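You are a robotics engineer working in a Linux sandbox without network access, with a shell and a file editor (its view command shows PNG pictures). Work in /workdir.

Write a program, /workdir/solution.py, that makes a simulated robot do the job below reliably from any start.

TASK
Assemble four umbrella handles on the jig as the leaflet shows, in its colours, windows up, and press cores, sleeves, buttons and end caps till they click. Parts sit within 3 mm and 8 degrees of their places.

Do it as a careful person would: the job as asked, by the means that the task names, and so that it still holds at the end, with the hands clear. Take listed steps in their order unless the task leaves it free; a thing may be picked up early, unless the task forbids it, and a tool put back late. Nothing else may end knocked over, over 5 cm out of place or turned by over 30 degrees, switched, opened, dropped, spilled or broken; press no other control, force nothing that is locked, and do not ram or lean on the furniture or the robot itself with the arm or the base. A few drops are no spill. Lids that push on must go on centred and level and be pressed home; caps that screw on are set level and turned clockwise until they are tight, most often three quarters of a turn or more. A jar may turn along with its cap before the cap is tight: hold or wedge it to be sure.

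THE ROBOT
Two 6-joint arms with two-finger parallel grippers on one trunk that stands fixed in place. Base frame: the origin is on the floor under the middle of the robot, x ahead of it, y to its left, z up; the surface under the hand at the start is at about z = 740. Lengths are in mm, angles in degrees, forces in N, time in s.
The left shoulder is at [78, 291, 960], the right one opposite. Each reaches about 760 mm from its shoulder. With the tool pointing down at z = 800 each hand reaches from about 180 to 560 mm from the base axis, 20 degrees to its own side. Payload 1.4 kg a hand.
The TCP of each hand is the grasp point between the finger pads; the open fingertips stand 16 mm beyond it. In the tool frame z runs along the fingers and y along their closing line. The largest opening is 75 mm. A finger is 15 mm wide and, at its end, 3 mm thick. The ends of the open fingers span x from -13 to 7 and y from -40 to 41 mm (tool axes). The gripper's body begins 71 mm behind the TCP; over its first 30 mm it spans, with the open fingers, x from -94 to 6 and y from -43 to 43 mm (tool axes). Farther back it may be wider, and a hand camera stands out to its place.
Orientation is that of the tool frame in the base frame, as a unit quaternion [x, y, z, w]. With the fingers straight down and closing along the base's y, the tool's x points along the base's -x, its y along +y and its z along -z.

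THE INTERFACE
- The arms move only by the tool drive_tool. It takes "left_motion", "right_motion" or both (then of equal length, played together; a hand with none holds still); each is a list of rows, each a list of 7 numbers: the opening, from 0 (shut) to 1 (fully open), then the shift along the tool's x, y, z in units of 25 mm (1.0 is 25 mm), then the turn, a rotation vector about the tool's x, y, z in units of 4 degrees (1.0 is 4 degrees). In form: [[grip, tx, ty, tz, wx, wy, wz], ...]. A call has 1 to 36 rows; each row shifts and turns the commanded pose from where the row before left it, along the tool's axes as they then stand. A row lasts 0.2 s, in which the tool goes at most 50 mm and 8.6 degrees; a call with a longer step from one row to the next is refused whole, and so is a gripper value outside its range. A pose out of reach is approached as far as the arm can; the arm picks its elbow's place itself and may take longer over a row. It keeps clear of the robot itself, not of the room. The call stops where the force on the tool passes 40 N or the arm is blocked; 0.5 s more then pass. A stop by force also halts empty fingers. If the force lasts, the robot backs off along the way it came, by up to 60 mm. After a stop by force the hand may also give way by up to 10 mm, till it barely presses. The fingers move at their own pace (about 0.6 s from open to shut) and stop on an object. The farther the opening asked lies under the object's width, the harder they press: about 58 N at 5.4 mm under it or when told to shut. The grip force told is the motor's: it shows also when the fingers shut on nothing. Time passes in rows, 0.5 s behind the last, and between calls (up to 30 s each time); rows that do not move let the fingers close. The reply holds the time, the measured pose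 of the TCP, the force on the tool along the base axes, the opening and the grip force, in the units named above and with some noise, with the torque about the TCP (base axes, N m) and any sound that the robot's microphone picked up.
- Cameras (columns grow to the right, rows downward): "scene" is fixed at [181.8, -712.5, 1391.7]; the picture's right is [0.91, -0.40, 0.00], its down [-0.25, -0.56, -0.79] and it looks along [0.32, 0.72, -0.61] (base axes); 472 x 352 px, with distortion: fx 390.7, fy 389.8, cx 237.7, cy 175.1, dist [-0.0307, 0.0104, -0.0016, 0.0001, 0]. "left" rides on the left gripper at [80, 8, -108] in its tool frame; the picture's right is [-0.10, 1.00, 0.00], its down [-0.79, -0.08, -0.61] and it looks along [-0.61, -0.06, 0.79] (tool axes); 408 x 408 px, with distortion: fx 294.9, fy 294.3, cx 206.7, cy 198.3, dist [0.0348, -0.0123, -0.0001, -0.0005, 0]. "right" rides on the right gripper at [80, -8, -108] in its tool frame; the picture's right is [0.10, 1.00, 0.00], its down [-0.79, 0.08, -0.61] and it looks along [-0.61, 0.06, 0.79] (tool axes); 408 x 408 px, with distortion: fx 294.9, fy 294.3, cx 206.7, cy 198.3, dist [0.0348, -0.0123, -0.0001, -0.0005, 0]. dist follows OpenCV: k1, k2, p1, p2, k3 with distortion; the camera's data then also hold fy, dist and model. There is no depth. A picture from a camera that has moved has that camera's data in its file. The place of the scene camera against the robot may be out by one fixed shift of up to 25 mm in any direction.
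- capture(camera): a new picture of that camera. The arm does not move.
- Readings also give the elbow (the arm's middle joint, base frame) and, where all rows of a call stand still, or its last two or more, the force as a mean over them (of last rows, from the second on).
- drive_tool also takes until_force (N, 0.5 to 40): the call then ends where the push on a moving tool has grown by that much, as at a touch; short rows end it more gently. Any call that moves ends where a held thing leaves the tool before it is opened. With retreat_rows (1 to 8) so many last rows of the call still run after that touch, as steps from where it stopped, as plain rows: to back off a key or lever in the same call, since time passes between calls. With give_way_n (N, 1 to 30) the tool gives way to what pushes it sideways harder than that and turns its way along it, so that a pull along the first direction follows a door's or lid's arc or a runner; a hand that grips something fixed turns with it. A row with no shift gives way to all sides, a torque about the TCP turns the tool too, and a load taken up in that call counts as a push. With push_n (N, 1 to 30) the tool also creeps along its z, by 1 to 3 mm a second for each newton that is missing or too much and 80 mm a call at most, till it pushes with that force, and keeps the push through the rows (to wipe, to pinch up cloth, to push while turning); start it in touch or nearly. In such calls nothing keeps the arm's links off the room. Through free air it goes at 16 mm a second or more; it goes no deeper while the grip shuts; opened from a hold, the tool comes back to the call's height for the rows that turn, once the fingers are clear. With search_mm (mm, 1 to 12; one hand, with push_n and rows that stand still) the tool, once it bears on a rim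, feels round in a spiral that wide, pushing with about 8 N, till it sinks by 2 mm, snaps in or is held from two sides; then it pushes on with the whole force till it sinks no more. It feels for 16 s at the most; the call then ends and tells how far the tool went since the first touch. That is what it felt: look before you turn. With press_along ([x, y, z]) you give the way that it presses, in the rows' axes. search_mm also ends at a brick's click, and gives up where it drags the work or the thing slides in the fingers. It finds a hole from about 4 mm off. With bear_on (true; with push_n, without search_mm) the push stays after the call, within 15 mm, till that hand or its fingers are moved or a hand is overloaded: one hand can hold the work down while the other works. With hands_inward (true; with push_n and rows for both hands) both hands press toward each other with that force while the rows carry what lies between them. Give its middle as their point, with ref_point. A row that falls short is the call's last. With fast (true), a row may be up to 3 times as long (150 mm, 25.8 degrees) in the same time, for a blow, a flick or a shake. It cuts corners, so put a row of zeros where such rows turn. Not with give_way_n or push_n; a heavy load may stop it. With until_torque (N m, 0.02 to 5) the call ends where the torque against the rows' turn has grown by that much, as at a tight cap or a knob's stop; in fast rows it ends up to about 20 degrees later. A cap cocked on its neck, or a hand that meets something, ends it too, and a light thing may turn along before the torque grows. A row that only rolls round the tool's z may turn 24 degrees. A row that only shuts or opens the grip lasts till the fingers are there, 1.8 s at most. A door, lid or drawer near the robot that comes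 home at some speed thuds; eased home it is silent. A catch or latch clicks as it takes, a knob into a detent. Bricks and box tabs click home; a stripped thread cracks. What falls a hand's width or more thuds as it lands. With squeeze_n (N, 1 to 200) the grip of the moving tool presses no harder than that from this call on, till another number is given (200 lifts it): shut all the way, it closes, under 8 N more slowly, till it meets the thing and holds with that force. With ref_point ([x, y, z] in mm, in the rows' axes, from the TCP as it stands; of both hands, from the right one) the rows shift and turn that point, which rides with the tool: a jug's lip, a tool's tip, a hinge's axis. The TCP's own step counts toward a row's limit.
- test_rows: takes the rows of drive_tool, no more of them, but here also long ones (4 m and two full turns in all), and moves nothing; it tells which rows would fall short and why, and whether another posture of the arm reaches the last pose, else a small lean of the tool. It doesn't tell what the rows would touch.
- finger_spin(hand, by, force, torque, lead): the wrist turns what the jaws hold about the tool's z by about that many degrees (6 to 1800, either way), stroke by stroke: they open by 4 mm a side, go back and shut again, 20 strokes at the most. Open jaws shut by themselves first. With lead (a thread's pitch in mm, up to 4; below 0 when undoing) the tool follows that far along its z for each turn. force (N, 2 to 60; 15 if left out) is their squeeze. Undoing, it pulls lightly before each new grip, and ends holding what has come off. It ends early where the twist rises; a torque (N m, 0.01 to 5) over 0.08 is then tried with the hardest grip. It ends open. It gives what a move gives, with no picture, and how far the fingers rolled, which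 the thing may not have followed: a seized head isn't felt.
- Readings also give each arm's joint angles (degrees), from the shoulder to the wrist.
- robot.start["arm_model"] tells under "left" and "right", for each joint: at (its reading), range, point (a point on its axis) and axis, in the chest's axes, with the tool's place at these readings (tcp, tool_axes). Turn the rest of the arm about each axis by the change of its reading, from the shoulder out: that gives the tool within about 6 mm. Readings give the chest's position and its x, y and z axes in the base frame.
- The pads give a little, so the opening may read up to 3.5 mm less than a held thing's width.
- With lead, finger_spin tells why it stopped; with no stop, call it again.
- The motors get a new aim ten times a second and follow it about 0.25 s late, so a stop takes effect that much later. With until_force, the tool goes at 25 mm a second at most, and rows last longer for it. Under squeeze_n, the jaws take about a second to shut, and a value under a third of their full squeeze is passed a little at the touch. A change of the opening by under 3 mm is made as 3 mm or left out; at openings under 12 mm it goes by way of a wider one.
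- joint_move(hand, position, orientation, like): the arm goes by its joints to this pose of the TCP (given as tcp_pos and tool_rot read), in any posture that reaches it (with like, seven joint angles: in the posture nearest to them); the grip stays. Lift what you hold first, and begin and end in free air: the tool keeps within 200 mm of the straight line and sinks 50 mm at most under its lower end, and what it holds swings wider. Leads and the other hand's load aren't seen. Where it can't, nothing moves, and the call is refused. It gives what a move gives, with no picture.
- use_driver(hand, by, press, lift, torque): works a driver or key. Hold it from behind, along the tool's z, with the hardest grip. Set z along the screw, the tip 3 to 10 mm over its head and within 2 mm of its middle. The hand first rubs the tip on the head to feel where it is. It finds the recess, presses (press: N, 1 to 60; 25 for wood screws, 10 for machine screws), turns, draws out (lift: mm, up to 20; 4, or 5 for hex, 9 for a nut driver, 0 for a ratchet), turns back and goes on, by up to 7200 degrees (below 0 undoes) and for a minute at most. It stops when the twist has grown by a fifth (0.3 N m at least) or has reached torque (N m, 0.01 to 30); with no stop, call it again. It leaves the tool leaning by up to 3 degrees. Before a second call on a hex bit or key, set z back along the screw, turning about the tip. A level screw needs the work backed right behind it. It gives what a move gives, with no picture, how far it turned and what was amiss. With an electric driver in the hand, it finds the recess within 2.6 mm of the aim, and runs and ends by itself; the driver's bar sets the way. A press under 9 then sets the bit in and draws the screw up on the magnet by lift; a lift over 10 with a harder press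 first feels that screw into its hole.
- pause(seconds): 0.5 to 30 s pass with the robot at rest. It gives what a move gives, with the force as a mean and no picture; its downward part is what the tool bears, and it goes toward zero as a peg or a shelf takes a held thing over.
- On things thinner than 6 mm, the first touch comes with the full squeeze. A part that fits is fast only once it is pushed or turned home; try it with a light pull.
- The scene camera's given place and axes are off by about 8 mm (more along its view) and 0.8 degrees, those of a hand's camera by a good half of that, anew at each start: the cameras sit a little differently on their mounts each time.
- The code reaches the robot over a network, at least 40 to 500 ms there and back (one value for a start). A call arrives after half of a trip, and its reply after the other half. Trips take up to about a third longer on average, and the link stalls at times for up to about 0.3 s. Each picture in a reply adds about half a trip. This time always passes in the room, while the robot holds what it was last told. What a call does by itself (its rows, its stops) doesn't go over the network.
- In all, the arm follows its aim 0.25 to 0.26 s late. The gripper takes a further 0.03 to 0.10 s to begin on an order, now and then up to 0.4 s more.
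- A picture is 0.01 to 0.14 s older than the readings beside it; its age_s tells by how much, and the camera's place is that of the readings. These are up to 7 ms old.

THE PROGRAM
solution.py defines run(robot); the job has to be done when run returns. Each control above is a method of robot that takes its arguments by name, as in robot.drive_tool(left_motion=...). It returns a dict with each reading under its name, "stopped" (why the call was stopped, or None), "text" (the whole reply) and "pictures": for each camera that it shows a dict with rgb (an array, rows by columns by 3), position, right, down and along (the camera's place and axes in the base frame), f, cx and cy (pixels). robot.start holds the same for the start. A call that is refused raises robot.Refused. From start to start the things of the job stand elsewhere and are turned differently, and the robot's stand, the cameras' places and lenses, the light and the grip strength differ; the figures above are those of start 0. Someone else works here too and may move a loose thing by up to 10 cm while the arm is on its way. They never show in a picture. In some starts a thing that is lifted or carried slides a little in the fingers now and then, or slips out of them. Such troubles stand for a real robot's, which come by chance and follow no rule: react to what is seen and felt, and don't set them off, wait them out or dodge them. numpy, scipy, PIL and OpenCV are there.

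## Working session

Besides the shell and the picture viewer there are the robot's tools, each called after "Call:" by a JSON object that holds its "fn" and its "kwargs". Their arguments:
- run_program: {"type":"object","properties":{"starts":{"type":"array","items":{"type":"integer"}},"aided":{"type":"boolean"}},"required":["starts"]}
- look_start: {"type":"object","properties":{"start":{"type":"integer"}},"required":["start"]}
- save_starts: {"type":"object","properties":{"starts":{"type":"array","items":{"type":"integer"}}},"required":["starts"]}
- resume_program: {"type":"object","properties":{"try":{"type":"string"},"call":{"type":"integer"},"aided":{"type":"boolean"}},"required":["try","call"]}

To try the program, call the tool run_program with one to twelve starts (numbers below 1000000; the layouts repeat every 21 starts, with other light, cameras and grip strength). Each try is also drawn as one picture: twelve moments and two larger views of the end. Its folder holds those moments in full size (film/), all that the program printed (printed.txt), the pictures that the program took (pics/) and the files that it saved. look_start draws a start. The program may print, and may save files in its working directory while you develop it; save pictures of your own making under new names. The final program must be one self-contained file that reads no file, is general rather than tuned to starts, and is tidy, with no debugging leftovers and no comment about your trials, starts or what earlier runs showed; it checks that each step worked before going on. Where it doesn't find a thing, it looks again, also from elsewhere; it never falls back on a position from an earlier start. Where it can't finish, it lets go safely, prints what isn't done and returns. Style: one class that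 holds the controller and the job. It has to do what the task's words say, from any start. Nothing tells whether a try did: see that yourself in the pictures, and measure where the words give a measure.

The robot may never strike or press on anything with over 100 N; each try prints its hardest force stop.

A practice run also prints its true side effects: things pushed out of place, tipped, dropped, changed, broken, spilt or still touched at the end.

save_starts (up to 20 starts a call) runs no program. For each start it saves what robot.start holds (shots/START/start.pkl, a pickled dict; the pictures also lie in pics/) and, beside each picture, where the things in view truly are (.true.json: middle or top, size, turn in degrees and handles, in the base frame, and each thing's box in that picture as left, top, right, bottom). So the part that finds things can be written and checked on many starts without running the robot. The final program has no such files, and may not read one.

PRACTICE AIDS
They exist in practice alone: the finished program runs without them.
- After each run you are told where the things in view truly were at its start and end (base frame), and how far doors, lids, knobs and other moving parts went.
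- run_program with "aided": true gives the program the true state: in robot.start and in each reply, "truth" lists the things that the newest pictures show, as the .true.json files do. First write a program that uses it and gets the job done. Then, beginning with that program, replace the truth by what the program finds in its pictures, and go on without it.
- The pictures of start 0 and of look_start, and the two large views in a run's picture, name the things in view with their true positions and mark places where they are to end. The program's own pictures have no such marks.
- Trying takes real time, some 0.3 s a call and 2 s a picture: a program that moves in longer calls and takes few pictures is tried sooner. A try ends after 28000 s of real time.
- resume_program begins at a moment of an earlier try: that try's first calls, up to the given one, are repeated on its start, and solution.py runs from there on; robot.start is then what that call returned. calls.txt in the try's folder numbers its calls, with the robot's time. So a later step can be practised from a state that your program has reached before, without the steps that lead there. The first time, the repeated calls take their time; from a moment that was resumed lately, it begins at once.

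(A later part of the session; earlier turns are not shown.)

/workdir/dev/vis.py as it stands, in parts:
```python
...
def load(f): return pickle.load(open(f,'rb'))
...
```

```bash
cd /workdir; cat dev/models.py dev/exp.py dev/show.py dev/armcal.py dev/jigfit.py
```

```text
from vis import *
def gripper(gap):
    m=M()
    for s in(-1,1):
        V=lambda x,y,z:(x,s*(gap/2+y),z)
        m.poly([V(5.85,2.83,15.7),V(6.05,7.45,-11.17),V(6.2,17.88,-36.47)],closed=False,step=2,trim=.4)
        if gap>40: m.poly([V(4,0,15.9),V(-5,0,15.9),V(-17.24,.04,2.5),V(-28.97,.8,-10.6),V(-43.2,1.8,-26.2)],closed=False,step=2.5,trim=.4)
        m.line(V(5.8,.3,15.76),V(5.8,1.5,15.76),step=.4,trim=0)
    return m.done()
def handsolid(gap):
    m=M()
    for s in(-1,1):
        V=lambda x,y,z:(x,s*(gap/2+y),z)
        m.solid([V(x,y,z) for z,x0,t in((16,-5,2.8),(-11,-29.5,7.5)) for x in(x0,6) for y in(0,t)])
        m.solid([V(x,y,z) for z,x0,t in((-11,-29.5,7.5),(-48,-68,23),(-60,-94,23)) for x in(x0,6) for y in(0,t)])
    m.box(-94,8,-48,48,-100,-56,edges=False); m.box(-94,8,-gap/2-26,gap/2+26,-72,-54,edges=False)
    return m.done()
JIG=dict(pitch=76,hl=151.5,hp=151.55,wt=16.46,top=13.23,pz=-32.17,px=-70.42,lx=8.74,lw=13.04,lh=5.49,iw=4.63,ih=3.36,cr=8.5,cl=13.24,pr=4.64,pl=23.11,sy=142.09,s1=-60.84,s2=-12.2,sr=4.06,er=3.47)
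def jig(J=JIG,arg=None,hull=True):
    m=M(); g=type('o',(),J)
    m.box(0,g.wt,-g.hl,g.hl,g.pz,g.top,edges=False); m.box(g.px,g.wt,-g.hp,g.hp,g.pz-8,g.pz,edges=False)
    m.line((0,-g.hl,g.top),(0,g.hl,g.top),step=7,tag='wf',w=.5); m.line((g.wt,-g.hl,g.top),(g.wt,g.hl,g.top),step=7,tag='wb',w=.5)
    m.line((g.px,-g.hp,g.pz),(g.px,g.hp,g.pz),step=7,tag='pf',w=.5)
    m.line((0,-g.hl,g.pz),(0,g.hl,g.pz),step=7,tag='corner',w=.2)
    for s in(-1,1):
        m.line((0,s*g.hl,g.top),(g.wt,s*g.hl,g.top),tag='we');m.line((0,s*g.hl,g.top),(0,s*g.hl,g.pz),step=4,tag='wv');m.line((g.px,s*g.hp,g.pz),(0,s*g.hp,g.pz),step=4,tag='pe')
        for x in(g.s1,g.s2):
            a=np.arange(10)*np.pi/5; m.P.append(np.c_[x+g.sr*np.cos(a),s*g.sy+g.sr*np.sin(a),0*a+g.pz]);m.D.append(np.c_[-np.sin(a),np.cos(a),0*a]);m.W.append(0*a+.5);m.tag+=['screw']*10
    for k in range(4):
        y=(1.5-k)*g.pitch
        m.rect(g.lx-g.lh,g.lx+g.lh,y-g.lw,y+g.lw,g.top,tag='lab',step=2.3);m.rect(g.lx-g.ih,g.lx+g.ih,y-g.iw,y+g.iw,g.top,tag='in',step=1.9)
        m.rod(-g.cl,0,g.cr,y,tag='col',n=4);m.rod(-g.pl,-g.cl,g.pr,y,n=3,tag='pin');m.ring(-g.cl,g.cr,y,n=14,tag='colr',w=.5);m.ring(-g.pl,J.get('er',3),y,n=8,tag='pinr',w=.5)
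    return m.done(hull)
import numpy as np, os, sys, time, pickle
from kin import *
np.set_printoptions(precision=1,suppress=True,linewidth=200)
def row(g,P,Q):
    d=P[1].T@(Q[0]-P[0])/25; w=np.degrees(Rot.from_matrix(P[1].T@Q[1]).as_rotvec())/4
    return [float(g),*map(float,d),*map(float,w)]
class X:
    def __init__(s,robot):
        s.robot=robot; s.r=robot.start
        m=robot.start.get('arm_model') or pickle.load(open('/workdir/shots/0/start.pkl','rb'))['arm_model']
        s.k={h:Kin(m[h]) for h in('left','right')}
        s.n=0; s.c={h:s.q(h) for h in s.k}; s.g={h:s.r[h+'_finger_gap']/75 for h in s.k}; s.model=m
    def pose(s,h): return np.array(s.r[h+'_tcp_pos']),Rot.from_quat(s.r[h+'_tool_rot']).as_matrix()
    def q(s,h): return np.array(s.r[h+'_joint angles'])[IDX]
    def rows(s,h,qs,g=None):
        k=s.k[h]; out=[]; g=s.g[h]=min(1,s.g[h] if g is None else g); c=s.c[h]; P=k.fk(c)
        for q in qs:
            n=1
            while True:
                Ps=[k.fk(c+(q-c)*(i+1)/n) for i in range(n)]
                rs=[row(g,A,B) for A,B in zip([P]+Ps[:-1],Ps)]
                if max(max(np.linalg.norm(r[1:4]),np.linalg.norm(r[4:])) for r in rs)<1.95: break
                n+=1
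            out+=rs; c=np.array(q); P=Ps[-1]
        s.c[h]=c
        return out
    def go(s,qs,g={},**kw):
        R={h:s.rows(h,v,g.get(h)) for h,v in qs.items()}; n=max(map(len,R.values()))
        for h in R: R[h]+=[[s.g[h],0,0,0,0,0,0]]*(n-len(R[h]))
        for i in range(0,n,36):
            s.r=s.robot.drive_tool(**{h+'_motion':v[i:i+36] for h,v in R.items()},**kw)
            if s.r['stopped']: print('STOP',s.r['stopped'])
    def pause(s,t=0.5): s.r=s.robot.pause(seconds=t)
    def cap(s,c,name=None):
        r=s.robot.capture(camera=c); p=r['pictures'][c]
        d=dict(pic=p,r={k:v for k,v in s.r.items() if k not in('pictures','text')},truth=r.get('truth'),cam=c,c=dict(s.c),model=s.model)
        pickle.dump(d,open('cap_%03d_%s.pkl'%(s.n,name or c),'wb')); s.n+=1
        return p
import sys,cv2,numpy as np,pickle
# usage: show.py out scale cols rot(0/1) files[:crop]
out=sys.argv[1]; s=float(sys.argv[2]); cols=int(sys.argv[3]); rot=int(sys.argv[4])
ims=[]
for f in sys.argv[5:]:
    crop=None
    if ':' in f:
        f,c=f.split(':'); crop=[int(v) for v in c.split(',')]
    im=cv2.imread(f) if not f.endswith('pkl') else pickle.load(open(f,'rb'))['pic']['rgb'][:,:,::-1]
    if crop: im=im[crop[1]:crop[3],crop[0]:crop[2]]
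    if rot&1: im=im[::-1,::-1]
    if rot&2: im=(255*(im/255.)**0.55).astype(np.uint8)
    im=cv2.resize(np.ascontiguousarray(im),None,fx=s,fy=s,interpolation=cv2.INTER_CUBIC)
    cv2.putText(im,f.split('/')[-1][:-4],(3,14),0,0.5,(0,255,255),1)
    ims.append(im)
H=max(i.shape[0] for i in ims);W=max(i.shape[1] for i in ims)
rows=(len(ims)+cols-1)//cols
o=np.zeros((H*rows,W*cols,3),np.uint8)
for k,i in enumerate(ims): o[k//cols*H:k//cols*H+i.shape[0],k%cols*W:k%cols*W+i.shape[1]]=i
cv2.imwrite(out,o)
import sys;sys.path.insert(0,'dev')
from jigfit import *
import kin
from scipy.optimize import least_squares
def fk(k,q):
    T=np.eye(4);A=[];P=[];Ts=[]
    for i in range(6):
        A.append(T[:3,:3]@k.ax[i]);P.append(ap(T,k.pt[i]));R=cv2.Rodrigues(k.ax[i]*np.radians(q[i]-k.at[i]))[0]
        T=T@frame(R,k.pt[i]-R@k.pt[i])
    return T@frame(k.R0,k.tcp),np.array(A),np.array(P)
def grav(k,q):
    T,A,P=fk(k,q)
    ms=[(1,1.4,(P[1]+P[2])/2+.15*(P[2]-P[1])),(2,1.0,(P[2]+P[3])/2+.1*(P[3]-P[2])),(3,.45,(P[3]+P[4])/2),(4,.4,P[5]),(5,.7,ap(T,[-40,0,-90]))]
    return np.array([sum(-9.81*m*np.cross(A[j],c-P[j])[2]/1000 for l,m,c in ms if l>=j) for j in range(6)])
def prep(D):
    for d in D:
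        k=d['k']=kin.Kin((d.get('model') or load('shots/0/start.pkl')['arm_model'])[d['h']])
        q=np.array(d['r'][d['h']+'_joint angles'])[kin.IDX]; d['q']=k.ik(d['tool'][:3,3],d['tool'][:3,:3],q)[0]; d['g']=grav(k,d['q'])
        d['dev']=d['c'][d['h']]-d['q'] if 'c' in d else np.zeros(6)
def calib(G,use,show=True):
    keys=sorted({(d['s'],d['h']) for d in G}); n=len(keys)
    def un(x): return x[:6],x[6],x[7:13],x[13:19],x[19:19+6*n].reshape(n,6),x[19+6*n:19+12*n].reshape(n,6),x[19+12*n:].reshape(n,6)
    def pred(x,d):
        j,sc,c,b,off,he,ci=un(x); i=keys.index((d['s'],d['h']))
        q=d['q']+off[i]+(c+ci[i])*d['g']+b*np.clip(d['dev']/.4,-1,1)
        T=d['C']@twist(he[i])@inv(fk(d['k'],q)[0])@J0@twist(j); T[:3,3]/=1+sc/100; return T
    def res(x):
        j,sc,c,b,off,he,ci=un(x)
        return np.concatenate([d['L']@untwist(inv(d['T'])@pred(x,d)) for d in G]+[off.ravel()/3,(he/(np.array([.3,.3,.3,.2,.2,.2])*use.get('he',1))).ravel(),c/use.get('c',1e-4),b/use.get('b',1e-4),ci.ravel()/use.get('ci',1e-4)])
    x=least_squares(res,np.zeros(19+18*n),loss='soft_l1',max_nfev=12,x_scale='jac').x
    j,sc,c,b,off,he,ci=un(x)
    E=np.array([untwist(inv(d['C'])@pred(x,d)@inv(d['T'])@d['C']) for d in G])
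    if show:
        print(use,'jig',untwist(J0@twist(j)),'pitch',76*(1+sc/100),'c',c,'b',b); print(' rms tool',np.median(np.abs(E),0)*1.48)
        for i,k in enumerate(keys): print('  ',k,off[i],he[i],ci[i])
    return x,pred,E
def weight(d,H):
    Ad=np.stack([untwist(inv(d['T'])@d['C']@twist(e*.01)@inv(d['C'])@d['T'])/.01 for e in np.eye(6)],1)
    d['L']=np.linalg.cholesky(inv(inv(H+1e-6*np.eye(6))+Ad@np.diag([.7,.7,.7,.3,.3,.3])**2@Ad.T)).T
if __name__=='__main__':
    D=getdata(); prep(D); par,poses,good=load('dev/jig1.pkl'); m=jig(); G=[]
    for d in D:
        if d['f'] in good:
            d['T'],H,q,_=fit(d['pic'],poses[d['f']],m,info(20,4),d['oth'],sigs=(1,1)); weight(d,H); G.append(d)
    x,pred,E=calib(G,dict(c=2.))
    G=[]
    for d in D:
        d['T'],d['H'],d['Q'],_=fit(d['pic'],pred(x,d),m,info(10,2),d['oth'],search=15); weight(d,d['H'])
    print(np.array([d['Q'] for d in D]))
    pickle.dump([{k:v for k,v in d.items() if k not in('pic','oth')} for d in D],open('dev/cal.pkl','wb'))
import sys;sys.path.insert(0,'dev')
from models import *
np.set_printoptions(precision=2,suppress=True,linewidth=200)
_,he=load('dev/fing2.pkl'); he={k:T@twist([0,0,-.7,0,0,0]) for k,T in he.items()}
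J0=twist([528,72,780,0,0,0])
def getdata():
    out=[]
    for f in sorted(glob.glob('runs/008*/cap*'))+sorted(glob.glob('runs/006*/cap*peg*'))+sorted(glob.glob('runs/010*/cap*table*'))+sorted(glob.glob('runs/010*/cap*wall*'))[:10]:
        d=load(f);s=f.split('/')[1][9:];h=d['cam'];p=prepare(d['pic']);del p['img']
        d.update(f=f,s=s,h=h,C=he[s,h],tool=campose(p)@inv(NOM[h]),oth=[(he[s,h],handsolid(d['r'][h+'_finger_gap']),1.5)]); out.append(d)
    return out
if __name__=='__main__':
    D=getdata(); m=jig(); poses={}; Q={}
    for d in D:
        T0=d['C']@inv(d['tool'])@J0; best=[]
        Ad=lambda T:T
        for dz in(-12,0,12):
          for rz in(-4,0,4):
            best.append(fit(d['pic'],twist([0,0,dz,0,0,rz])@T0,m,info(20,4),d['oth'],search=36,sigs=(6,4,3,2,1.5,1)))
        b=max(best,key=lambda b:b[2]); poses[d['f']]=b[0]; Q[d['f']]=b[2]
    print(np.array(list(Q.values())))
    pickle.dump((poses,Q),open('dev/jig0.pkl','wb'))
    cv2.imwrite('tmp/a.png',grid([draw(d['pic'],[(poses[d['f']],m,d['oth'],(0,255,0))],1.5)[:480] for d in D[5:40:4]],3))
```

View /workdir/start0/pics/000_scene.png

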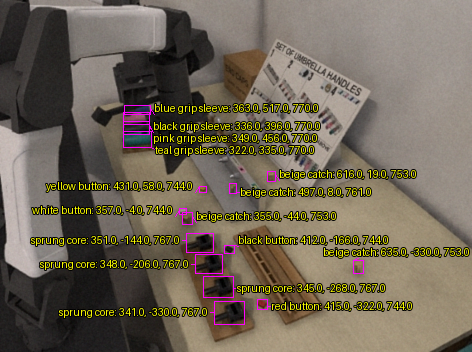

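```bash
cd /workdir; ls runs/006_start0/cap* | xargs -n1 basename | tr '\n' ' '; echo; ls runs/008_start0/cap* | xargs -n1 basename | tr '\n' ' '; echo; python -c "
import json
d=json.load(open('start0/pics/000_scene.json'));print(d)
import glob
f=glob.glob('shots/0/*true.json')+glob.glob('shots/0/pics/*true.json');print(f)
for ff in f:
  t=json.load(open(ff))
  print(ff)
  for x in (t if isinstance(t,list) else t.get('things',t)): print(x)
" | cut -c1-230
```

```text
cap_000_catch.pkl cap_001_catch.pkl cap_002_catch.pkl cap_003_catch.pkl cap_004_catch.pkl cap_005_catch.pkl cap_006_catch.pkl cap_007_core.pkl cap_008_core.pkl cap_009_core.pkl cap_010_core.pkl cap_011_core.pkl cap_012_core.pkl cap_013_core.pkl cap_014_red.pkl cap_015_red.pkl cap_016_white.pkl cap_017_white.pkl cap_018_rack.pkl cap_019_rack.pkl cap_020_peg.pkl cap_021_peg.pkl cap_022_peg.pkl cap_023_sleeve.pkl cap_024_sleeve.pkl cap_025_sleeve.pkl cap_026_sleeve.pkl cap_027_sleeve.pkl cap_028_cap.pkl cap_029_cap.pkl cap_030_cap.pkl cap_031_cap.pkl cap_032_peg.pkl cap_033_peg.pkl cap_034_peg.pkl cap_035_peg.pkl 
cap_000_right_fing.pkl cap_001_right_fing.pkl cap_002_right_fing.pkl cap_003_right_fing.pkl cap_004_right_fing.pkl cap_005_right_fing.pkl cap_006_right_jig.pkl cap_007_right_jig.pkl cap_008_right_jig.pkl cap_009_right_jig.pkl cap_010_right_jig.pkl cap_011_right_jig.pkl cap_012_right_jig.pkl cap_013_right_jig.pkl cap_014_right_jig.pkl cap_015_right_jig.pkl cap_016_right_jig.pkl cap_017_right_jig.pkl cap_018_right_jig.pkl cap_019_right_jig.pkl cap_020_right_jig.pkl cap_021_right_jig.pkl cap_022_right_jig.pkl cap_023_right_jig.pkl cap_024_right_jig.pkl cap_025_right_jig.pkl cap_026_right_jig.pkl cap_027_right_jig.pkl cap_028_right_back.pkl cap_029_right_back.pkl cap_030_right_back.pkl cap_031_right_back.pkl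 cap_032_right_back.pkl cap_033_right_back.pkl cap_034_right_back.pkl cap_035_right_back.pkl cap_036_right_back.pkl cap_037_right_back.pkl cap_038_right_back.pkl cap_039_right_back.pkl cap_040_left_fing.pkl cap_041_left_fing.pkl cap_042_left_fing.pkl cap_043_left_fing.pkl cap_044_left_fing.pkl cap_045_left_fing.pkl cap_046_left_jig.pkl cap_047_left_jig.pkl cap_048_left_jig.pkl cap_049_left_jig.pkl cap_050_left_jig.pkl cap_051_left_jig.pkl cap_052_left_jig.pkl cap_053_left_jig.pkl cap_054_left_jig.pkl cap_055_left_jig.pkl cap_056_left_jig.pkl cap_057_left_jig.pkl cap_058_left_jig.pkl cap_059_left_jig.pkl cap_060_left_jig.pkl cap_061_left_jig.pkl cap_062_left_jig.pkl cap_063_left_jig.pkl cap_064_left_jig.pkl cap_065_left_jig.pkl cap_066_left_jig.pkl cap_067_left_jig.pkl 
{'position': [181.8, -712.5, 1391.7], 'right': [0.9144, -0.4048, 0.0], 'down': [-0.2475, -0.5591, -0.7913], 'along': [0.3203, 0.7236, -0.6114], 'f': 390.7, 'cx': 237.7, 'cy': 175.1, 'fy': 389.8, 'dist': [-0.0307, 0.0104, -0.0016, 
['shots/0/pics/000_scene.true.json', 'shots/0/pics/000_right.true.json', 'shots/0/pics/000_left.true.json']
shots/0/pics/000_scene.true.json
{'name': 'beige catch', 'centre': [616.0, 19.0, 753.0], 'size': [17.0, 23.0, 26.0], 'yaw': 52.0, 'tilt': 0, 'foot_top_z': [740.0, 766.0], 'box': [267, 171, 275, 181]}
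{'name': 'beige catch', 'centre': [355.0, -44.0, 753.0], 'size': [17.0, 23.0, 26.0], 'yaw': -135.0, 'tilt': 0, 'foot_top_z': [740.0, 766.0], 'box': [182, 212, 192, 224]}
{'name': 'beige catch', 'centre': [635.0, -330.0, 753.0], 'size': [17.0, 23.0, 26.0], 'yaw': -26.0, 'tilt': 0, 'foot_top_z': [740.0, 766.0], 'box': [353, 260, 363, 273]}
{'name': 'beige catch', 'centre': [497.0, 8.0, 761.0], 'size': [17.0, 23.0, 26.0], 'yaw': 150.0, 'tilt': 0, 'foot_top_z': [748.0, 774.0], 'box': [229, 183, 236, 193]}
{'name': 'sprung core', 'centre': [351.0, -144.0, 767.0], 'size': [34.0, 34.0, 54.0], 'yaw': 177.0, 'tilt': 90, 'foot_top_z': [750.0, 784.0], 'box': [186, 233, 213, 252]}
{'name': 'sprung core', 'centre': [348.0, -206.0, 767.0], 'size': [34.0, 34.0, 54.0], 'yaw': 177.0, 'tilt': 90, 'foot_top_z': [750.0, 784.0], 'box': [195, 254, 222, 273]}
{'name': 'sprung core', 'centre': [345.0, -268.0, 767.0], 'size': [34.0, 34.0, 54.0], 'yaw': 177.0, 'tilt': 90, 'foot_top_z': [750.0, 784.0], 'box': [203, 276, 233, 297]}
{'name': 'sprung core', 'centre': [341.0, -330.0, 767.0], 'size': [34.0, 34.0, 54.0], 'yaw': 177.0, 'tilt': 90, 'foot_top_z': [750.0, 784.0], 'box': [214, 301, 244, 324]}
{'name': 'black grip sleeve', 'centre': [336.0, 396.0, 770.0], 'size': [40.0, 39.0, 84.0], 'yaw': 167.0, 'tilt': 90, 'foot_top_z': [750.0, 790.0], 'box': [123, 121, 149, 134]}
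{'name': 'blue grip sleeve', 'centre': [363.0, 517.0, 770.0], 'size': [40.0, 39.0, 84.0], 'yaw': 167.0, 'tilt': 90, 'foot_top_z': [750.0, 790.0], 'box': [124, 105, 150, 114]}
{'name': 'pink grip sleeve', 'centre': [349.0, 456.0, 770.0], 'size': [40.0, 39.0, 84.0], 'yaw': 167.0, 'tilt': 90, 'foot_top_z': [750.0, 790.0], 'box': [123, 112, 149, 124]}
{'name': 'teal grip sleeve', 'centre': [322.0, 335.0, 770.0], 'size': [40.0, 39.0, 84.0], 'yaw': 167.0, 'tilt': 90, 'foot_top_z': [750.0, 790.0], 'box': [123, 131, 151, 147]}
{'name': 'red button', 'centre': [415.0, -322.0, 744.0], 'size': [17.0, 12.0, 8.0], 'yaw': -58.0, 'tilt': 180, 'foot_top_z': [740.0, 749.0], 'box': [257, 299, 267, 309]}
{'name': 'white button', 'centre': [357.0, -4.0, 744.0], 'size': [17.0, 12.0, 8.0], 'yaw': 171.0, 'tilt': 0, 'foot_top_z': [740.0, 749.0], 'box': [179, 208, 186, 214]}
{'name': 'black button', 'centre': [412.0, -166.0, 744.0], 'size': [17.0, 12.0, 8.0], 'yaw': 124.0, 'tilt': 0, 'foot_top_z': [740.0, 749.0], 'box': [224, 245, 234, 253]}
{'name': 'yellow button', 'centre': [431.0, 58.0, 744.0], 'size': [17.0, 12.0, 8.0], 'yaw': -56.0, 'tilt': 0, 'foot_top_z': [740.0, 749.0], 'box': [199, 186, 206, 192]}
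shots/0/pics/000_right.true.json
{'name': 'beige catch', 'centre': [616.0, 19.0, 753.0], 'size': [17.0, 23.0, 26.0], 'yaw': 52.0, 'tilt': 0, 'foot_top_z': [740.0, 766.0], 'box': [236, 237, 248, 254]}
{'name': 'beige catch', 'centre': [355.0, -44.0, 753.0], 'size': [17.0, 23.0, 26.0], 'yaw': -135.0, 'tilt': 0, 'foot_top_z': [740.0, 766.0], 'box': [224, 87, 244, 111]}
{'name': 'beige catch', 'centre': [635.0, -330.0, 753.0], 'size': [17.0, 23.0, 26.0], 'yaw': -26.0, 'tilt': 0, 'foot_top_z': [740.0, 766.0], 'box': [24, 233, 42, 248]}
{'name': 'beige catch', 'centre': [497.0, 8.0, 761.0], 'size': [17.0, 23.0, 26.0], 'yaw': 150.0, 'tilt': 0, 'foot_top_z': [748.0, 774.0], 'box': [244, 189, 260, 208]}
{'name': 'sprung core', 'centre': [351.0, -144.0, 767.0], 'size': [34.0, 34.0, 54.0], 'yaw': 177.0, 'tilt': 90, 'foot_top_z': [750.0, 784.0], 'box': [127, 61, 161, 118]}
{'name': 'sprung core', 'centre': [348.0, -206.0, 767.0], 'size': [34.0, 34.0, 54.0], 'yaw': 177.0, 'tilt': 90, 'foot_top_z': [750.0, 784.0], 'box': [65, 49, 103, 109]}
{'name': 'sprung core', 'centre': [345.0, -268.0, 767.0], 'size': [34.0, 34.0, 54.0], 'yaw': 177.0, 'tilt': 90, 'foot_top_z': [750.0, 784.0], 'box': [-3, 37, 43, 100]}
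{'name': 'sprung core', 'centre': [341.0, -330.0, 767.0], 'size': [34.0, 34.0, 54.0], 'yaw': 177.0, 'tilt': 90, 'foot_top_z': [750.0, 784.0]}
{'name': 'black grip sleeve', 'centre': [336.0, 396.0, 770.0], 'size': [40.0, 39.0, 84.0], 'yaw': 167.0, 'tilt': 90, 'foot_top_z': [750.0, 790.0]}
{'name': 'blue grip sleeve', 'centre': [363.0, 517.0, 770.0], 'size': [40.0, 39.0, 84.0], 'yaw': 167.0, 'tilt': 90, 'foot_top_z': [750.0, 790.0]}
{'name': 'pink grip sleeve', 'centre': [349.0, 456.0, 770.0], 'size': [40.0, 39.0, 84.0], 'yaw': 167.0, 'tilt': 90, 'foot_top_z': [750.0, 790.0]}
{'name': 'teal grip sleeve', 'centre': [322.0, 335.0, 770.0], 'size': [40.0, 39.0, 84.0], 'yaw': 167.0, 'tilt': 90, 'foot_top_z': [750.0, 790.0]}
{'name': 'red button', 'centre': [415.0, -322.0, 744.0], 'size': [17.0, 12.0, 8.0], 'yaw': -58.0, 'tilt': 180, 'foot_top_z': [740.0, 749.0], 'box': [-5, 108, 7, 123]}
{'name': 'white button', 'centre': [357.0, -4.0, 744.0], 'size': [17.0, 12.0, 8.0], 'yaw': 171.0, 'tilt': 0, 'foot_top_z': [740.0, 749.0], 'box': [259, 91, 274, 109]}
{'name': 'black button', 'centre': [412.0, -166.0, 744.0], 'size': [17.0, 12.0, 8.0], 'yaw': 124.0, 'tilt': 0, 'foot_top_z': [740.0, 749.0], 'box': [122, 121, 138, 135]}
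{'name': 'yellow button', 'centre': [431.0, 58.0, 744.0], 'size': [17.0, 12.0, 8.0], 'yaw': -56.0, 'tilt': 0, 'foot_top_z': [740.0, 749.0], 'box': [288, 150, 303, 162]}
shots/0/pics/000_left.true.json
{'name': 'beige catch', 'centre': [616.0, 19.0, 753.0], 'size': [17.0, 23.0, 26.0], 'yaw': 52.0, 'tilt': 0, 'foot_top_z': [740.0, 766.0], 'box': [142, 264, 154, 282]}
{'name': 'beige catch', 'centre': [355.0, -44.0, 753.0], 'size': [17.0, 23.0, 26.0], 'yaw': -135.0, 'tilt': 0, 'foot_top_z': [740.0, 766.0], 'box': [38, 133, 60, 155]}
{'name': 'beige catch', 'centre': [635.0, -330.0, 753.0], 'size': [17.0, 23.0, 26.0], 'yaw': -26.0, 'tilt': 0, 'foot_top_z': [740.0, 766.0]}
{'name': 'beige catch', 'centre': [497.0, 8.0, 761.0], 'size': [17.0, 23.0, 26.0], 'yaw': 150.0, 'tilt': 0, 'foot_top_z': [748.0, 774.0]}
{'name': 'sprung core', 'centre': [351.0, -144.0, 767.0], 'size': [34.0, 34.0, 54.0], 'yaw': 177.0, 'tilt': 90, 'foot_top_z': [750.0, 784.0]}
{'name': 'sprung core', 'centre': [348.0, -206.0, 767.0], 'size': [34.0, 34.0, 54.0], 'yaw': 177.0, 'tilt': 90, 'foot_top_z': [750.0, 784.0]}
{'name': 'sprung core', 'centre': [345.0, -268.0, 767.0], 'size': [34.0, 34.0, 54.0], 'yaw': 177.0, 'tilt': 90, 'foot_top_z': [750.0, 784.0]}
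{'name': 'sprung core', 'centre': [341.0, -330.0, 767.0], 'size': [34.0, 34.0, 54.0], 'yaw': 177.0, 'tilt': 90, 'foot_top_z': [750.0, 784.0]}
{'name': 'black grip sleeve', 'centre': [336.0, 396.0, 770.0], 'size': [40.0, 39.0, 84.0], 'yaw': 167.0, 'tilt': 90, 'foot_top_z': [750.0, 790.0], 'box': [395, 79, 419, 137]}
{'name': 'blue grip sleeve', 'centre': [363.0, 517.0, 770.0], 'size': [40.0, 39.0, 84.0], 'yaw': 167.0, 'tilt': 90, 'foot_top_z': [750.0, 790.0]}
{'name': 'pink grip sleeve', 'centre': [349.0, 456.0, 770.0], 'size': [40.0, 39.0, 84.0], 'yaw': 167.0, 'tilt': 90, 'foot_top_z': [750.0, 790.0]}
{'name': 'teal grip sleeve', 'centre': [322.0, 335.0, 770.0], 'size': [40.0, 39.0, 84.0], 'yaw': 167.0, 'tilt': 90, 'foot_top_z': [750.0, 790.0], 'box': [341, 38, 416, 132]}
{'name': 'red button', 'centre': [415.0, -322.0, 744.0], 'size': [17.0, 12.0, 8.0], 'yaw': -58.0, 'tilt': 180, 'foot_top_z': [740.0, 749.0]}
{'name': 'white button', 'centre': [357.0, -4.0, 744.0], 'size': [17.0, 12.0, 8.0], 'yaw': 171.0, 'tilt': 0, 'foot_top_z': [740.0, 749.0], 'box': [79, 131, 91, 145]}
{'name': 'black button', 'centre': [412.0, -166.0, 744.0], 'size': [17.0, 12.0, 8.0], 'yaw': 124.0, 'tilt': 0, 'foot_top_z': [740.0, 749.0]}
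{'name': 'yellow button', 'centre': [431.0, 58.0, 744.0], 'size': [17.0, 12.0, 8.0], 'yaw': -56.0, 'tilt': 0, 'foot_top_z': [740.0, 749.0], 'box': [140, 175, 153, 189]}
```

```bash
cd /workdir; R=runs/006_start0; python dev/show.py tmp/a.png 2 3 3 $R/cap_00{7,8,9}_core.pkl:80,60,330,290 $R/cap_01{0,1,2}_core.pkl:80,60,330,290; python dev/show.py tmp/b.png 3 4 3 $R/cap_00{0,1,2,3,4,5,6}_catch.pkl:145,120,275,260 $R/cap_014_red.pkl:145,120,275,260
```

```text
(no output)
```

View /workdir/tmp/a.png

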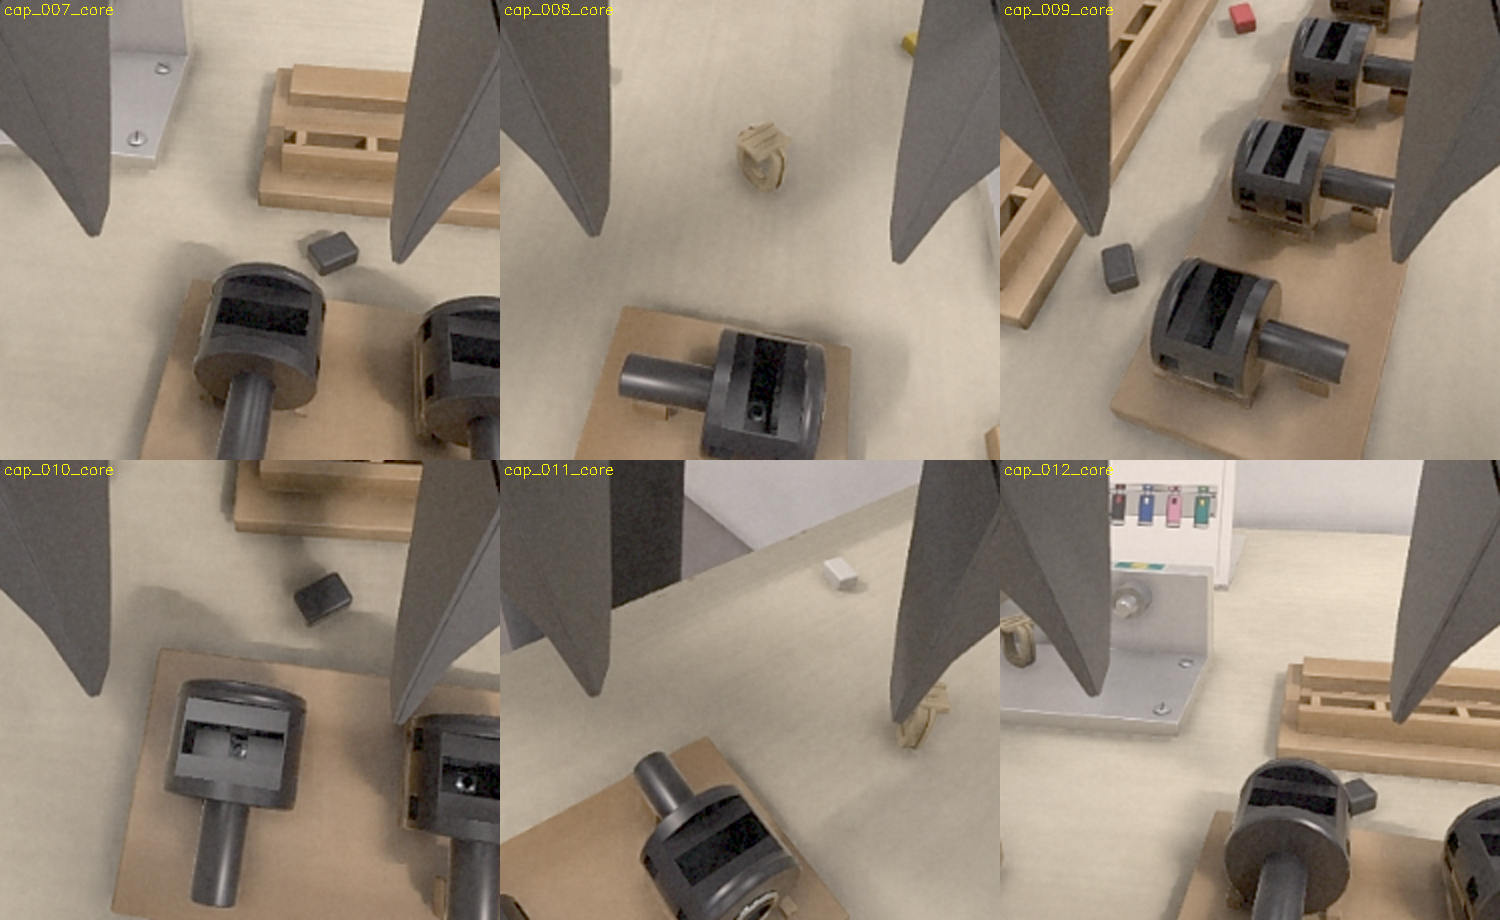

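View /workdir/tmp/b.png

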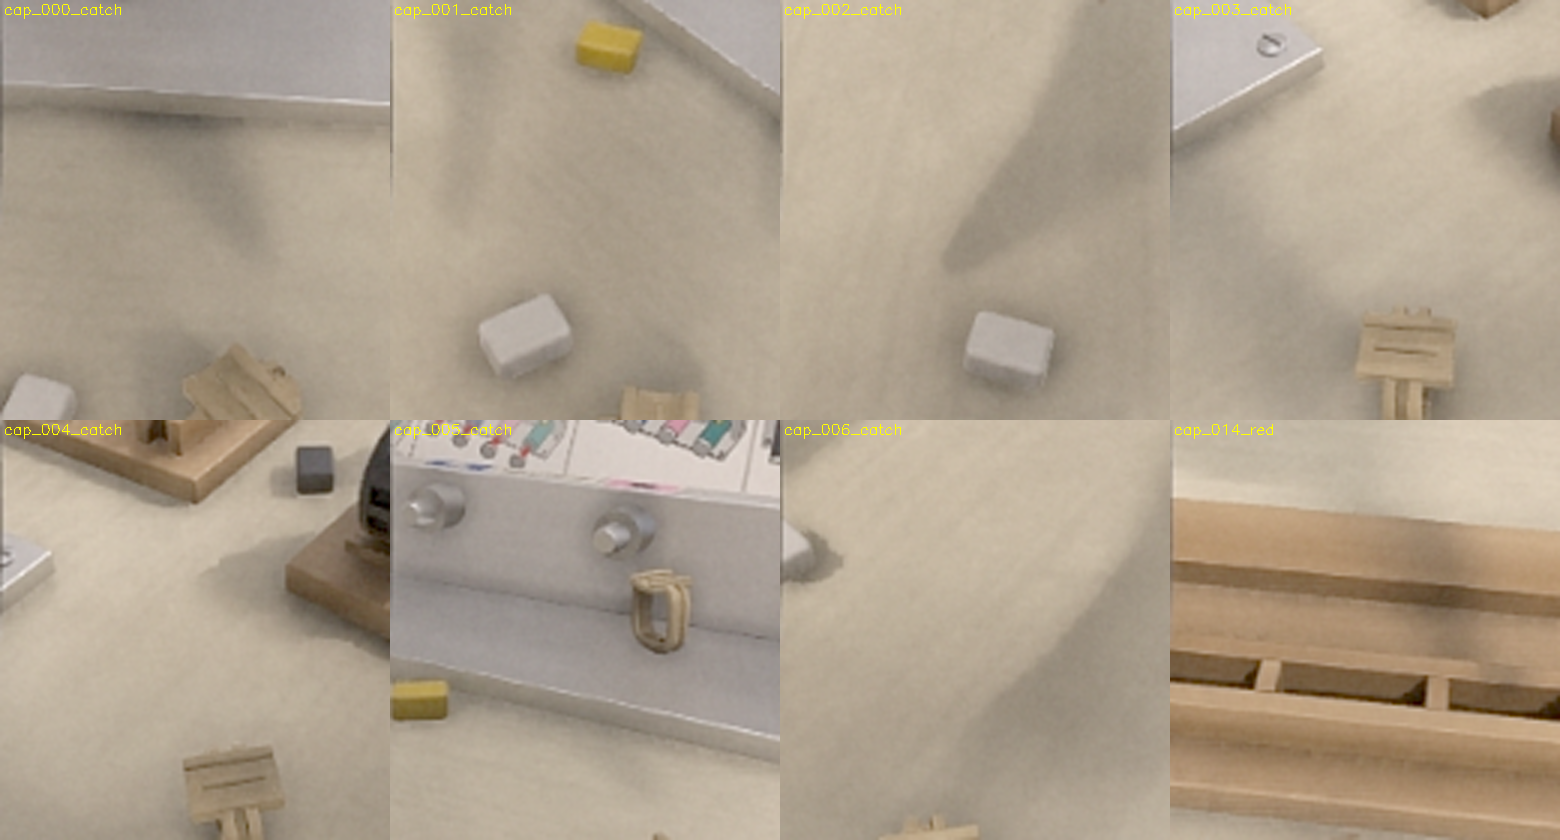

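```bash
cd /workdir; R=runs/006_start0; python dev/show.py tmp/a.png 4 4 3 $R/cap_00{0,1,2,3,4,5,6}_catch.pkl:145,50,245,150 $R/cap_008_core.pkl:150,165,250,265; python dev/show.py tmp/b.png 1.6 4 3 $R/cap_02{3,4,5,6}_sleeve.pkl:80,20,330,270 $R/cap_027_sleeve.pkl:80,20,330,270 $R/cap_02{8,9}_cap.pkl:80,20,330,270 $R/cap_030_cap.pkl:80,20,330,270
```

```text
(no output)
```

View /workdir/tmp/a.png

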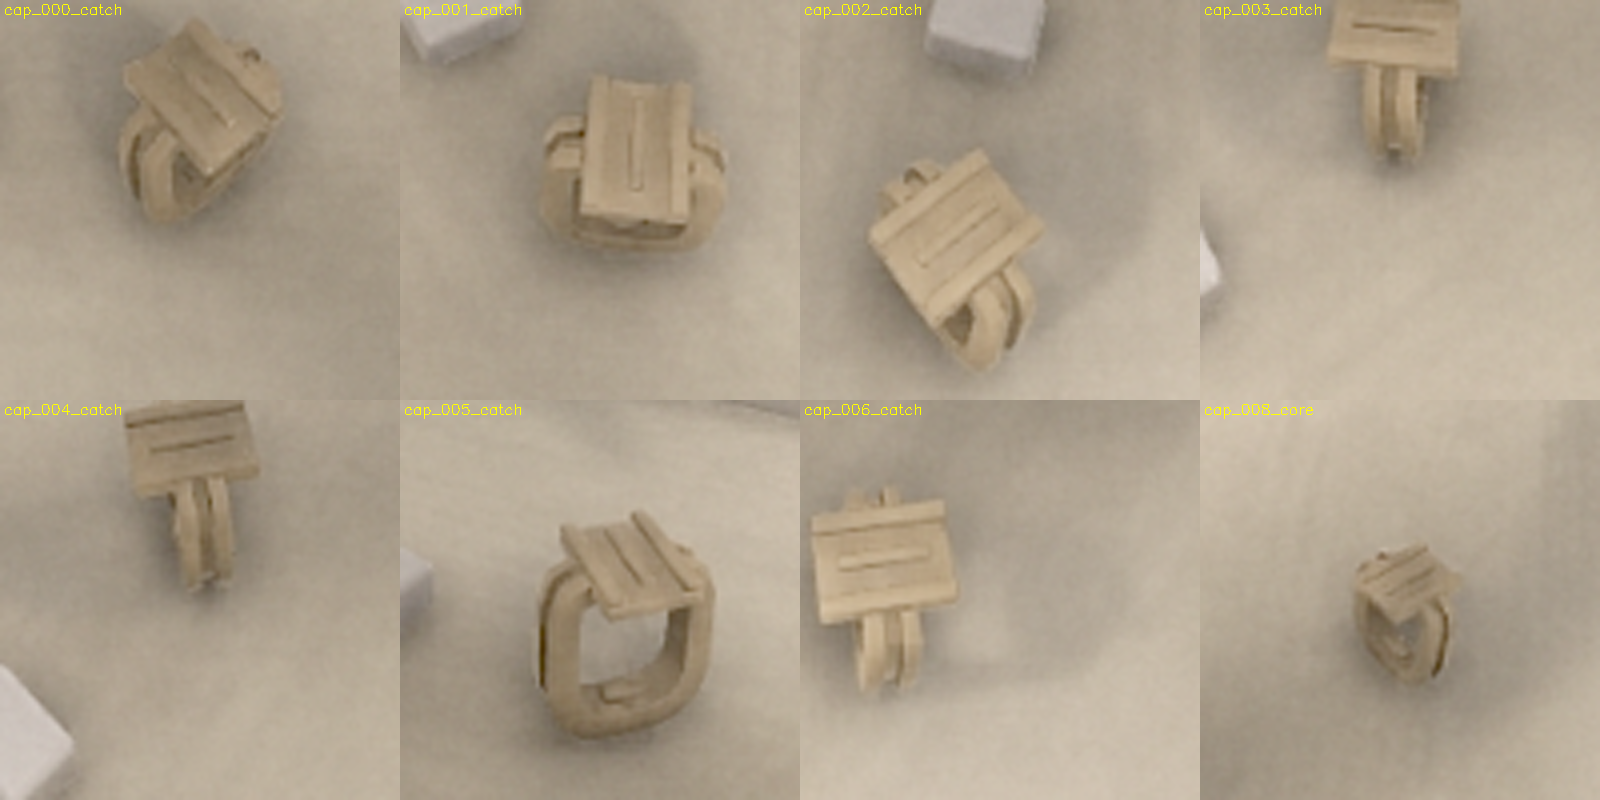

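View /workdir/tmp/b.png

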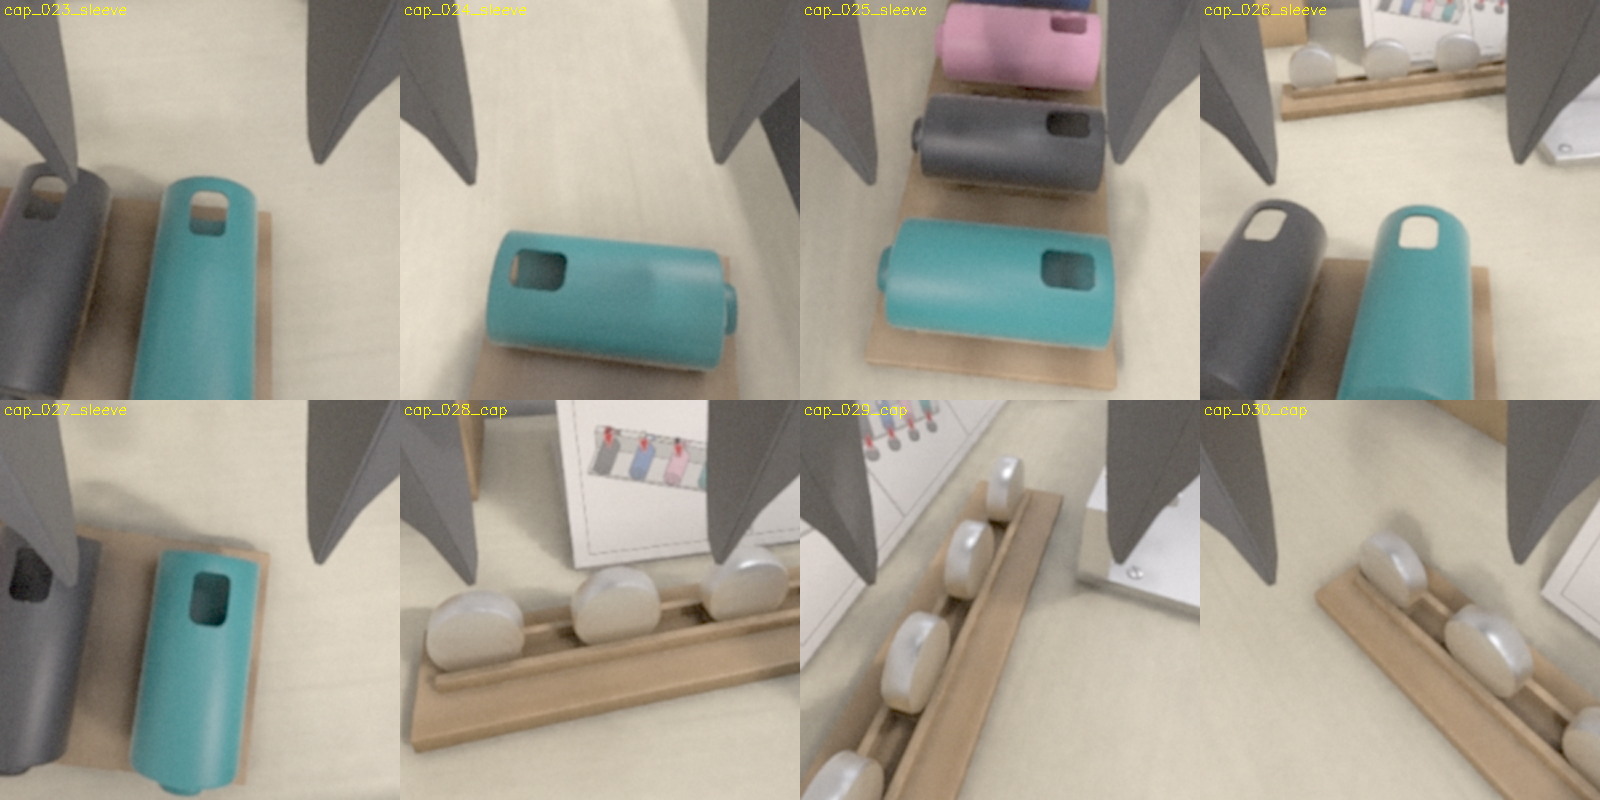

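```bash
cd /workdir; python - <<'E'
import json,glob,numpy as np
for s in range(20):
    T={}
    for f in glob.glob(f'shots/{s}/pics/*true.json'):
        t=json.load(open(f))
        for x in (t if isinstance(t,list) else t.get('things',t)): T[(x['name'],tuple(x['centre']))]=x
    out=[]
    for key in('core','sleeve','cap'):
        L=sorted([x for x in T.values() if key in x['name']],key=lambda x:x['centre'][1])
        if L: out.append('%s%d %s..%s y%d'%(key,len(L),[int(v) for v in L[0]['centre'][:2]],[int(v) for v in L[-1]['centre'][:2]],L[0]['yaw']%360))
    print(s,' | '.join(out))
    print('    ',' '.join('%s(%d,%d,%d t%d)'%(x['name'][:3] if 'button' in x['name'] else 'C',*x['centre'],x['tilt']) for x in T.values() if 'button' in x['name'] or 'catch' in x['name']))
E
python dev/show.py tmp/a.png 0.8 5 3 $(for s in 1 2 3 4 5 6 7 8 9 10 11 12 13 14 15; do echo shots/$s/pics/000_right.png:0,20,408,330; done)
```

```text
0 core4 [341, -330]..[351, -144] y177 | sleeve4 [322, 335]..[363, 517] y167
     C(616,19,753 t0) C(355,-44,753 t0) C(635,-330,753 t0) C(497,8,761 t0) red(415,-322,744 t180) whi(357,-4,744 t0) bla(412,-166,744 t0) yel(431,58,744 t0)
1 core4 [363, -290]..[360, -104] y181 | sleeve4 [367, 205]..[361, 391] y182 | cap1 [520, 375]..[520, 375] y208
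     C(588,-144,753 t0) C(533,-87,753 t0) C(398,-38,753 t0) C(402,122,753 t0) red(581,18,744 t0) whi(296,-248,744 t0) yel(571,-297,744 t0)
2 core4 [359, -283]..[359, -97] y180 | sleeve4 [364, 362]..[340, 546] y187
     C(322,145,753 t0) C(459,314,753 t0) C(357,-399,753 t0) C(276,-138,753 t0) red(455,-147,748 t90) whi(425,-346,744 t0) bla(310,-46,744 t0) yel(275,-289,744 t0)
3 core4 [291, -291]..[309, -106] y175 | sleeve4 [279, 185]..[273, 371] y182
     C(382,-437,753 t0) C(486,-165,753 t0) C(287,-27,753 t0) C(378,-124,753 t0) red(440,-94,752 t0) whi(525,-135,744 t0) bla(211,-330,744 t0) yel(511,-423,744 t0)
4 core4 [304, -340]..[319, -155] y175 | sleeve4 [360, 209]..[312, 389] y195
     C(548,-164,753 t0) C(387,60,753 t0) C(381,100,753 t0) C(417,-142,753 t0) red(525,-363,746 t90) whi(288,-401,744 t0) bla(512,-63,752 t0) yel(460,-263,754 t0)
5 core4 [359, -383]..[359, -197] y180 | sleeve4 [341, 248]..[356, 433] y175
     C(516,-522,753 t0) C(381,54,753 t0) C(278,-174,753 t0) C(283,-345,753 t0) red(477,-400,754 t0) whi(320,-132,744 t0) bla(256,-261,744 t0) yel(566,-299,744 t0)
6 core4 [320, -325]..[320, -139] y180 | sleeve4 [260, 280]..[278, 465] y174
     C(285,-432,753 t0) C(614,-215,753 t0) C(350,148,753 t0) C(242,-58,753 t0) red(214,-207,744 t0) whi(225,-133,744 t0) bla(260,-10,744 t0) yel(256,-351,744 t0)
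7 core4 [291, -278]..[270, -94] y187 | sleeve4 [315, 385]..[275, 567] y192
     C(387,-348,753 t0) C(302,120,753 t0) C(293,19,753 t0) C(357,32,753 t0) red(488,-181,762 t0) whi(321,-100,744 t0) bla(313,201,744 t0) yel(406,-320,744 t0)
8 core4 [307, -381]..[366, -205] y162 | sleeve4 [343, 202]..[355, 388] y176 | cap3 [568, 244]..[561, 368] y216
     C(479,-80,761 t0) C(583,-8,753 t0) C(563,-411,753 t0) red(528,-183,744 t0) whi(428,-149,744 t0)
9 core4 [273, -304]..[260, -118] y184 | sleeve4 [313, 215]..[301, 401] y184
     C(601,-188,753 t0) C(339,101,753 t0) C(271,140,753 t0) C(480,-258,751 t90) red(468,-412,744 t0) whi(354,-323,748 t90) bla(278,-412,744 t0) yel(401,-402,744 t0)
10 core4 [359, -333]..[359, -147] y180 | sleeve4 [307, 220]..[309, 406] y179 | cap1 [492, 382]..[492, 382] y184
     C(274,-112,753 t0) C(359,10,753 t0) C(269,-12,753 t0) red(450,-393,744 t0) whi(409,-175,744 t0) bla(556,-207,744 t0) yel(306,-226,744 t0)
11 core4 [410, -319]..[393, -134] y185 | sleeve4 [364, 196]..[366, 382] y179
     C(379,-39,753 t0) C(445,-53,753 t0) C(323,-248,753 t0) C(331,-26,753 t0) red(573,-370,744 t0) whi(633,-338,744 t0) bla(330,98,744 t0) yel(485,-83,744 t180)
12 core4 [359, -280]..[337, -95] y187 | sleeve4 [337, 238]..[353, 423] y175
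     C(575,-197,753 t0) C(366,-456,753 t0) C(589,-323,753 t0) C(574,-435,753 t0) red(299,-426,744 t0) whi(251,-173,744 t0) bla(487,-34,752 t0) yel(261,-232,744 t0)
13 core4 [299, -362]..[306, -176] y178 | sleeve4 [253, 230]..[268, 415] y175
     C(231,-44,753 t0) C(275,136,753 t0) C(451,58,761 t0) C(376,-72,753 t0) red(293,-417,744 t0) whi(281,-91,744 t0) bla(516,-312,744 t0) yel(446,140,752 t0)
14 core4 [352, -336]..[367, -150] y176 | sleeve4 [358, 274]..[371, 459] y176
     C(501,-457,753 t0) C(274,-188,753 t0) C(587,-23,753 t0) C(395,-16,753 t0) red(526,-234,746 t90) whi(279,-372,744 t0) bla(559,-261,744 t0) yel(380,-94,744 t0)
15 core4 [361, -299]..[354, -113] y182 | sleeve4 [317, 319]..[362, 500] y166
     C(567,-405,753 t0) C(598,-330,753 t0) C(347,-22,753 t0) C(275,-276,753 t0) red(537,-242,744 t0) whi(511,114,752 t0) bla(511,216,752 t0) yel(577,-121,744 t0)
16 core4 [327, -369]..[366, -187] y168 | sleeve4 [355, 221]..[306, 401] y195 | cap1 [566, 292]..[566, 292] y223
     C(256,-306,753 t0) C(351,38,753 t0) C(653,-191,753 t0) C(486,7,761 t0) whi(422,2,744 t0) bla(506,-428,744 t0) yel(542,-162,744 t0)
17 core4 [341, -392]..[339, -206] y181 | sleeve4 [319, 262]..[369, 441] y164
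     C(348,-53,753 t0) C(360,141,753 t0) C(273,-9,753 t0) C(693,-387,753 t0) red(484,-346,758 t50) whi(461,-464,744 t0) bla(421,112,744 t0) yel(572,-104,744 t0)
18 core4 [359, -333]..[359, -147] y180 | sleeve4 [315, 223]..[318, 409] y179
     C(374,-1,753 t0) C(504,10,761 t0) C(345,62,753 t0) C(368,-427,753 t0) red(292,-285,744 t0) whi(572,-374,744 t0) bla(459,-317,754 t0) yel(560,-65,744 t0)
19 core4 [347, -296]..[346, -110] y180 | sleeve4 [340, 329]..[365, 514] y172
     C(443,-175,751 t90) C(487,118,761 t0) C(629,-374,753 t0) C(397,122,753 t0) red(316,18,744 t0) whi(378,-378,744 t0) bla(459,29,752 t0) yel(259,-56,744 t0)
```

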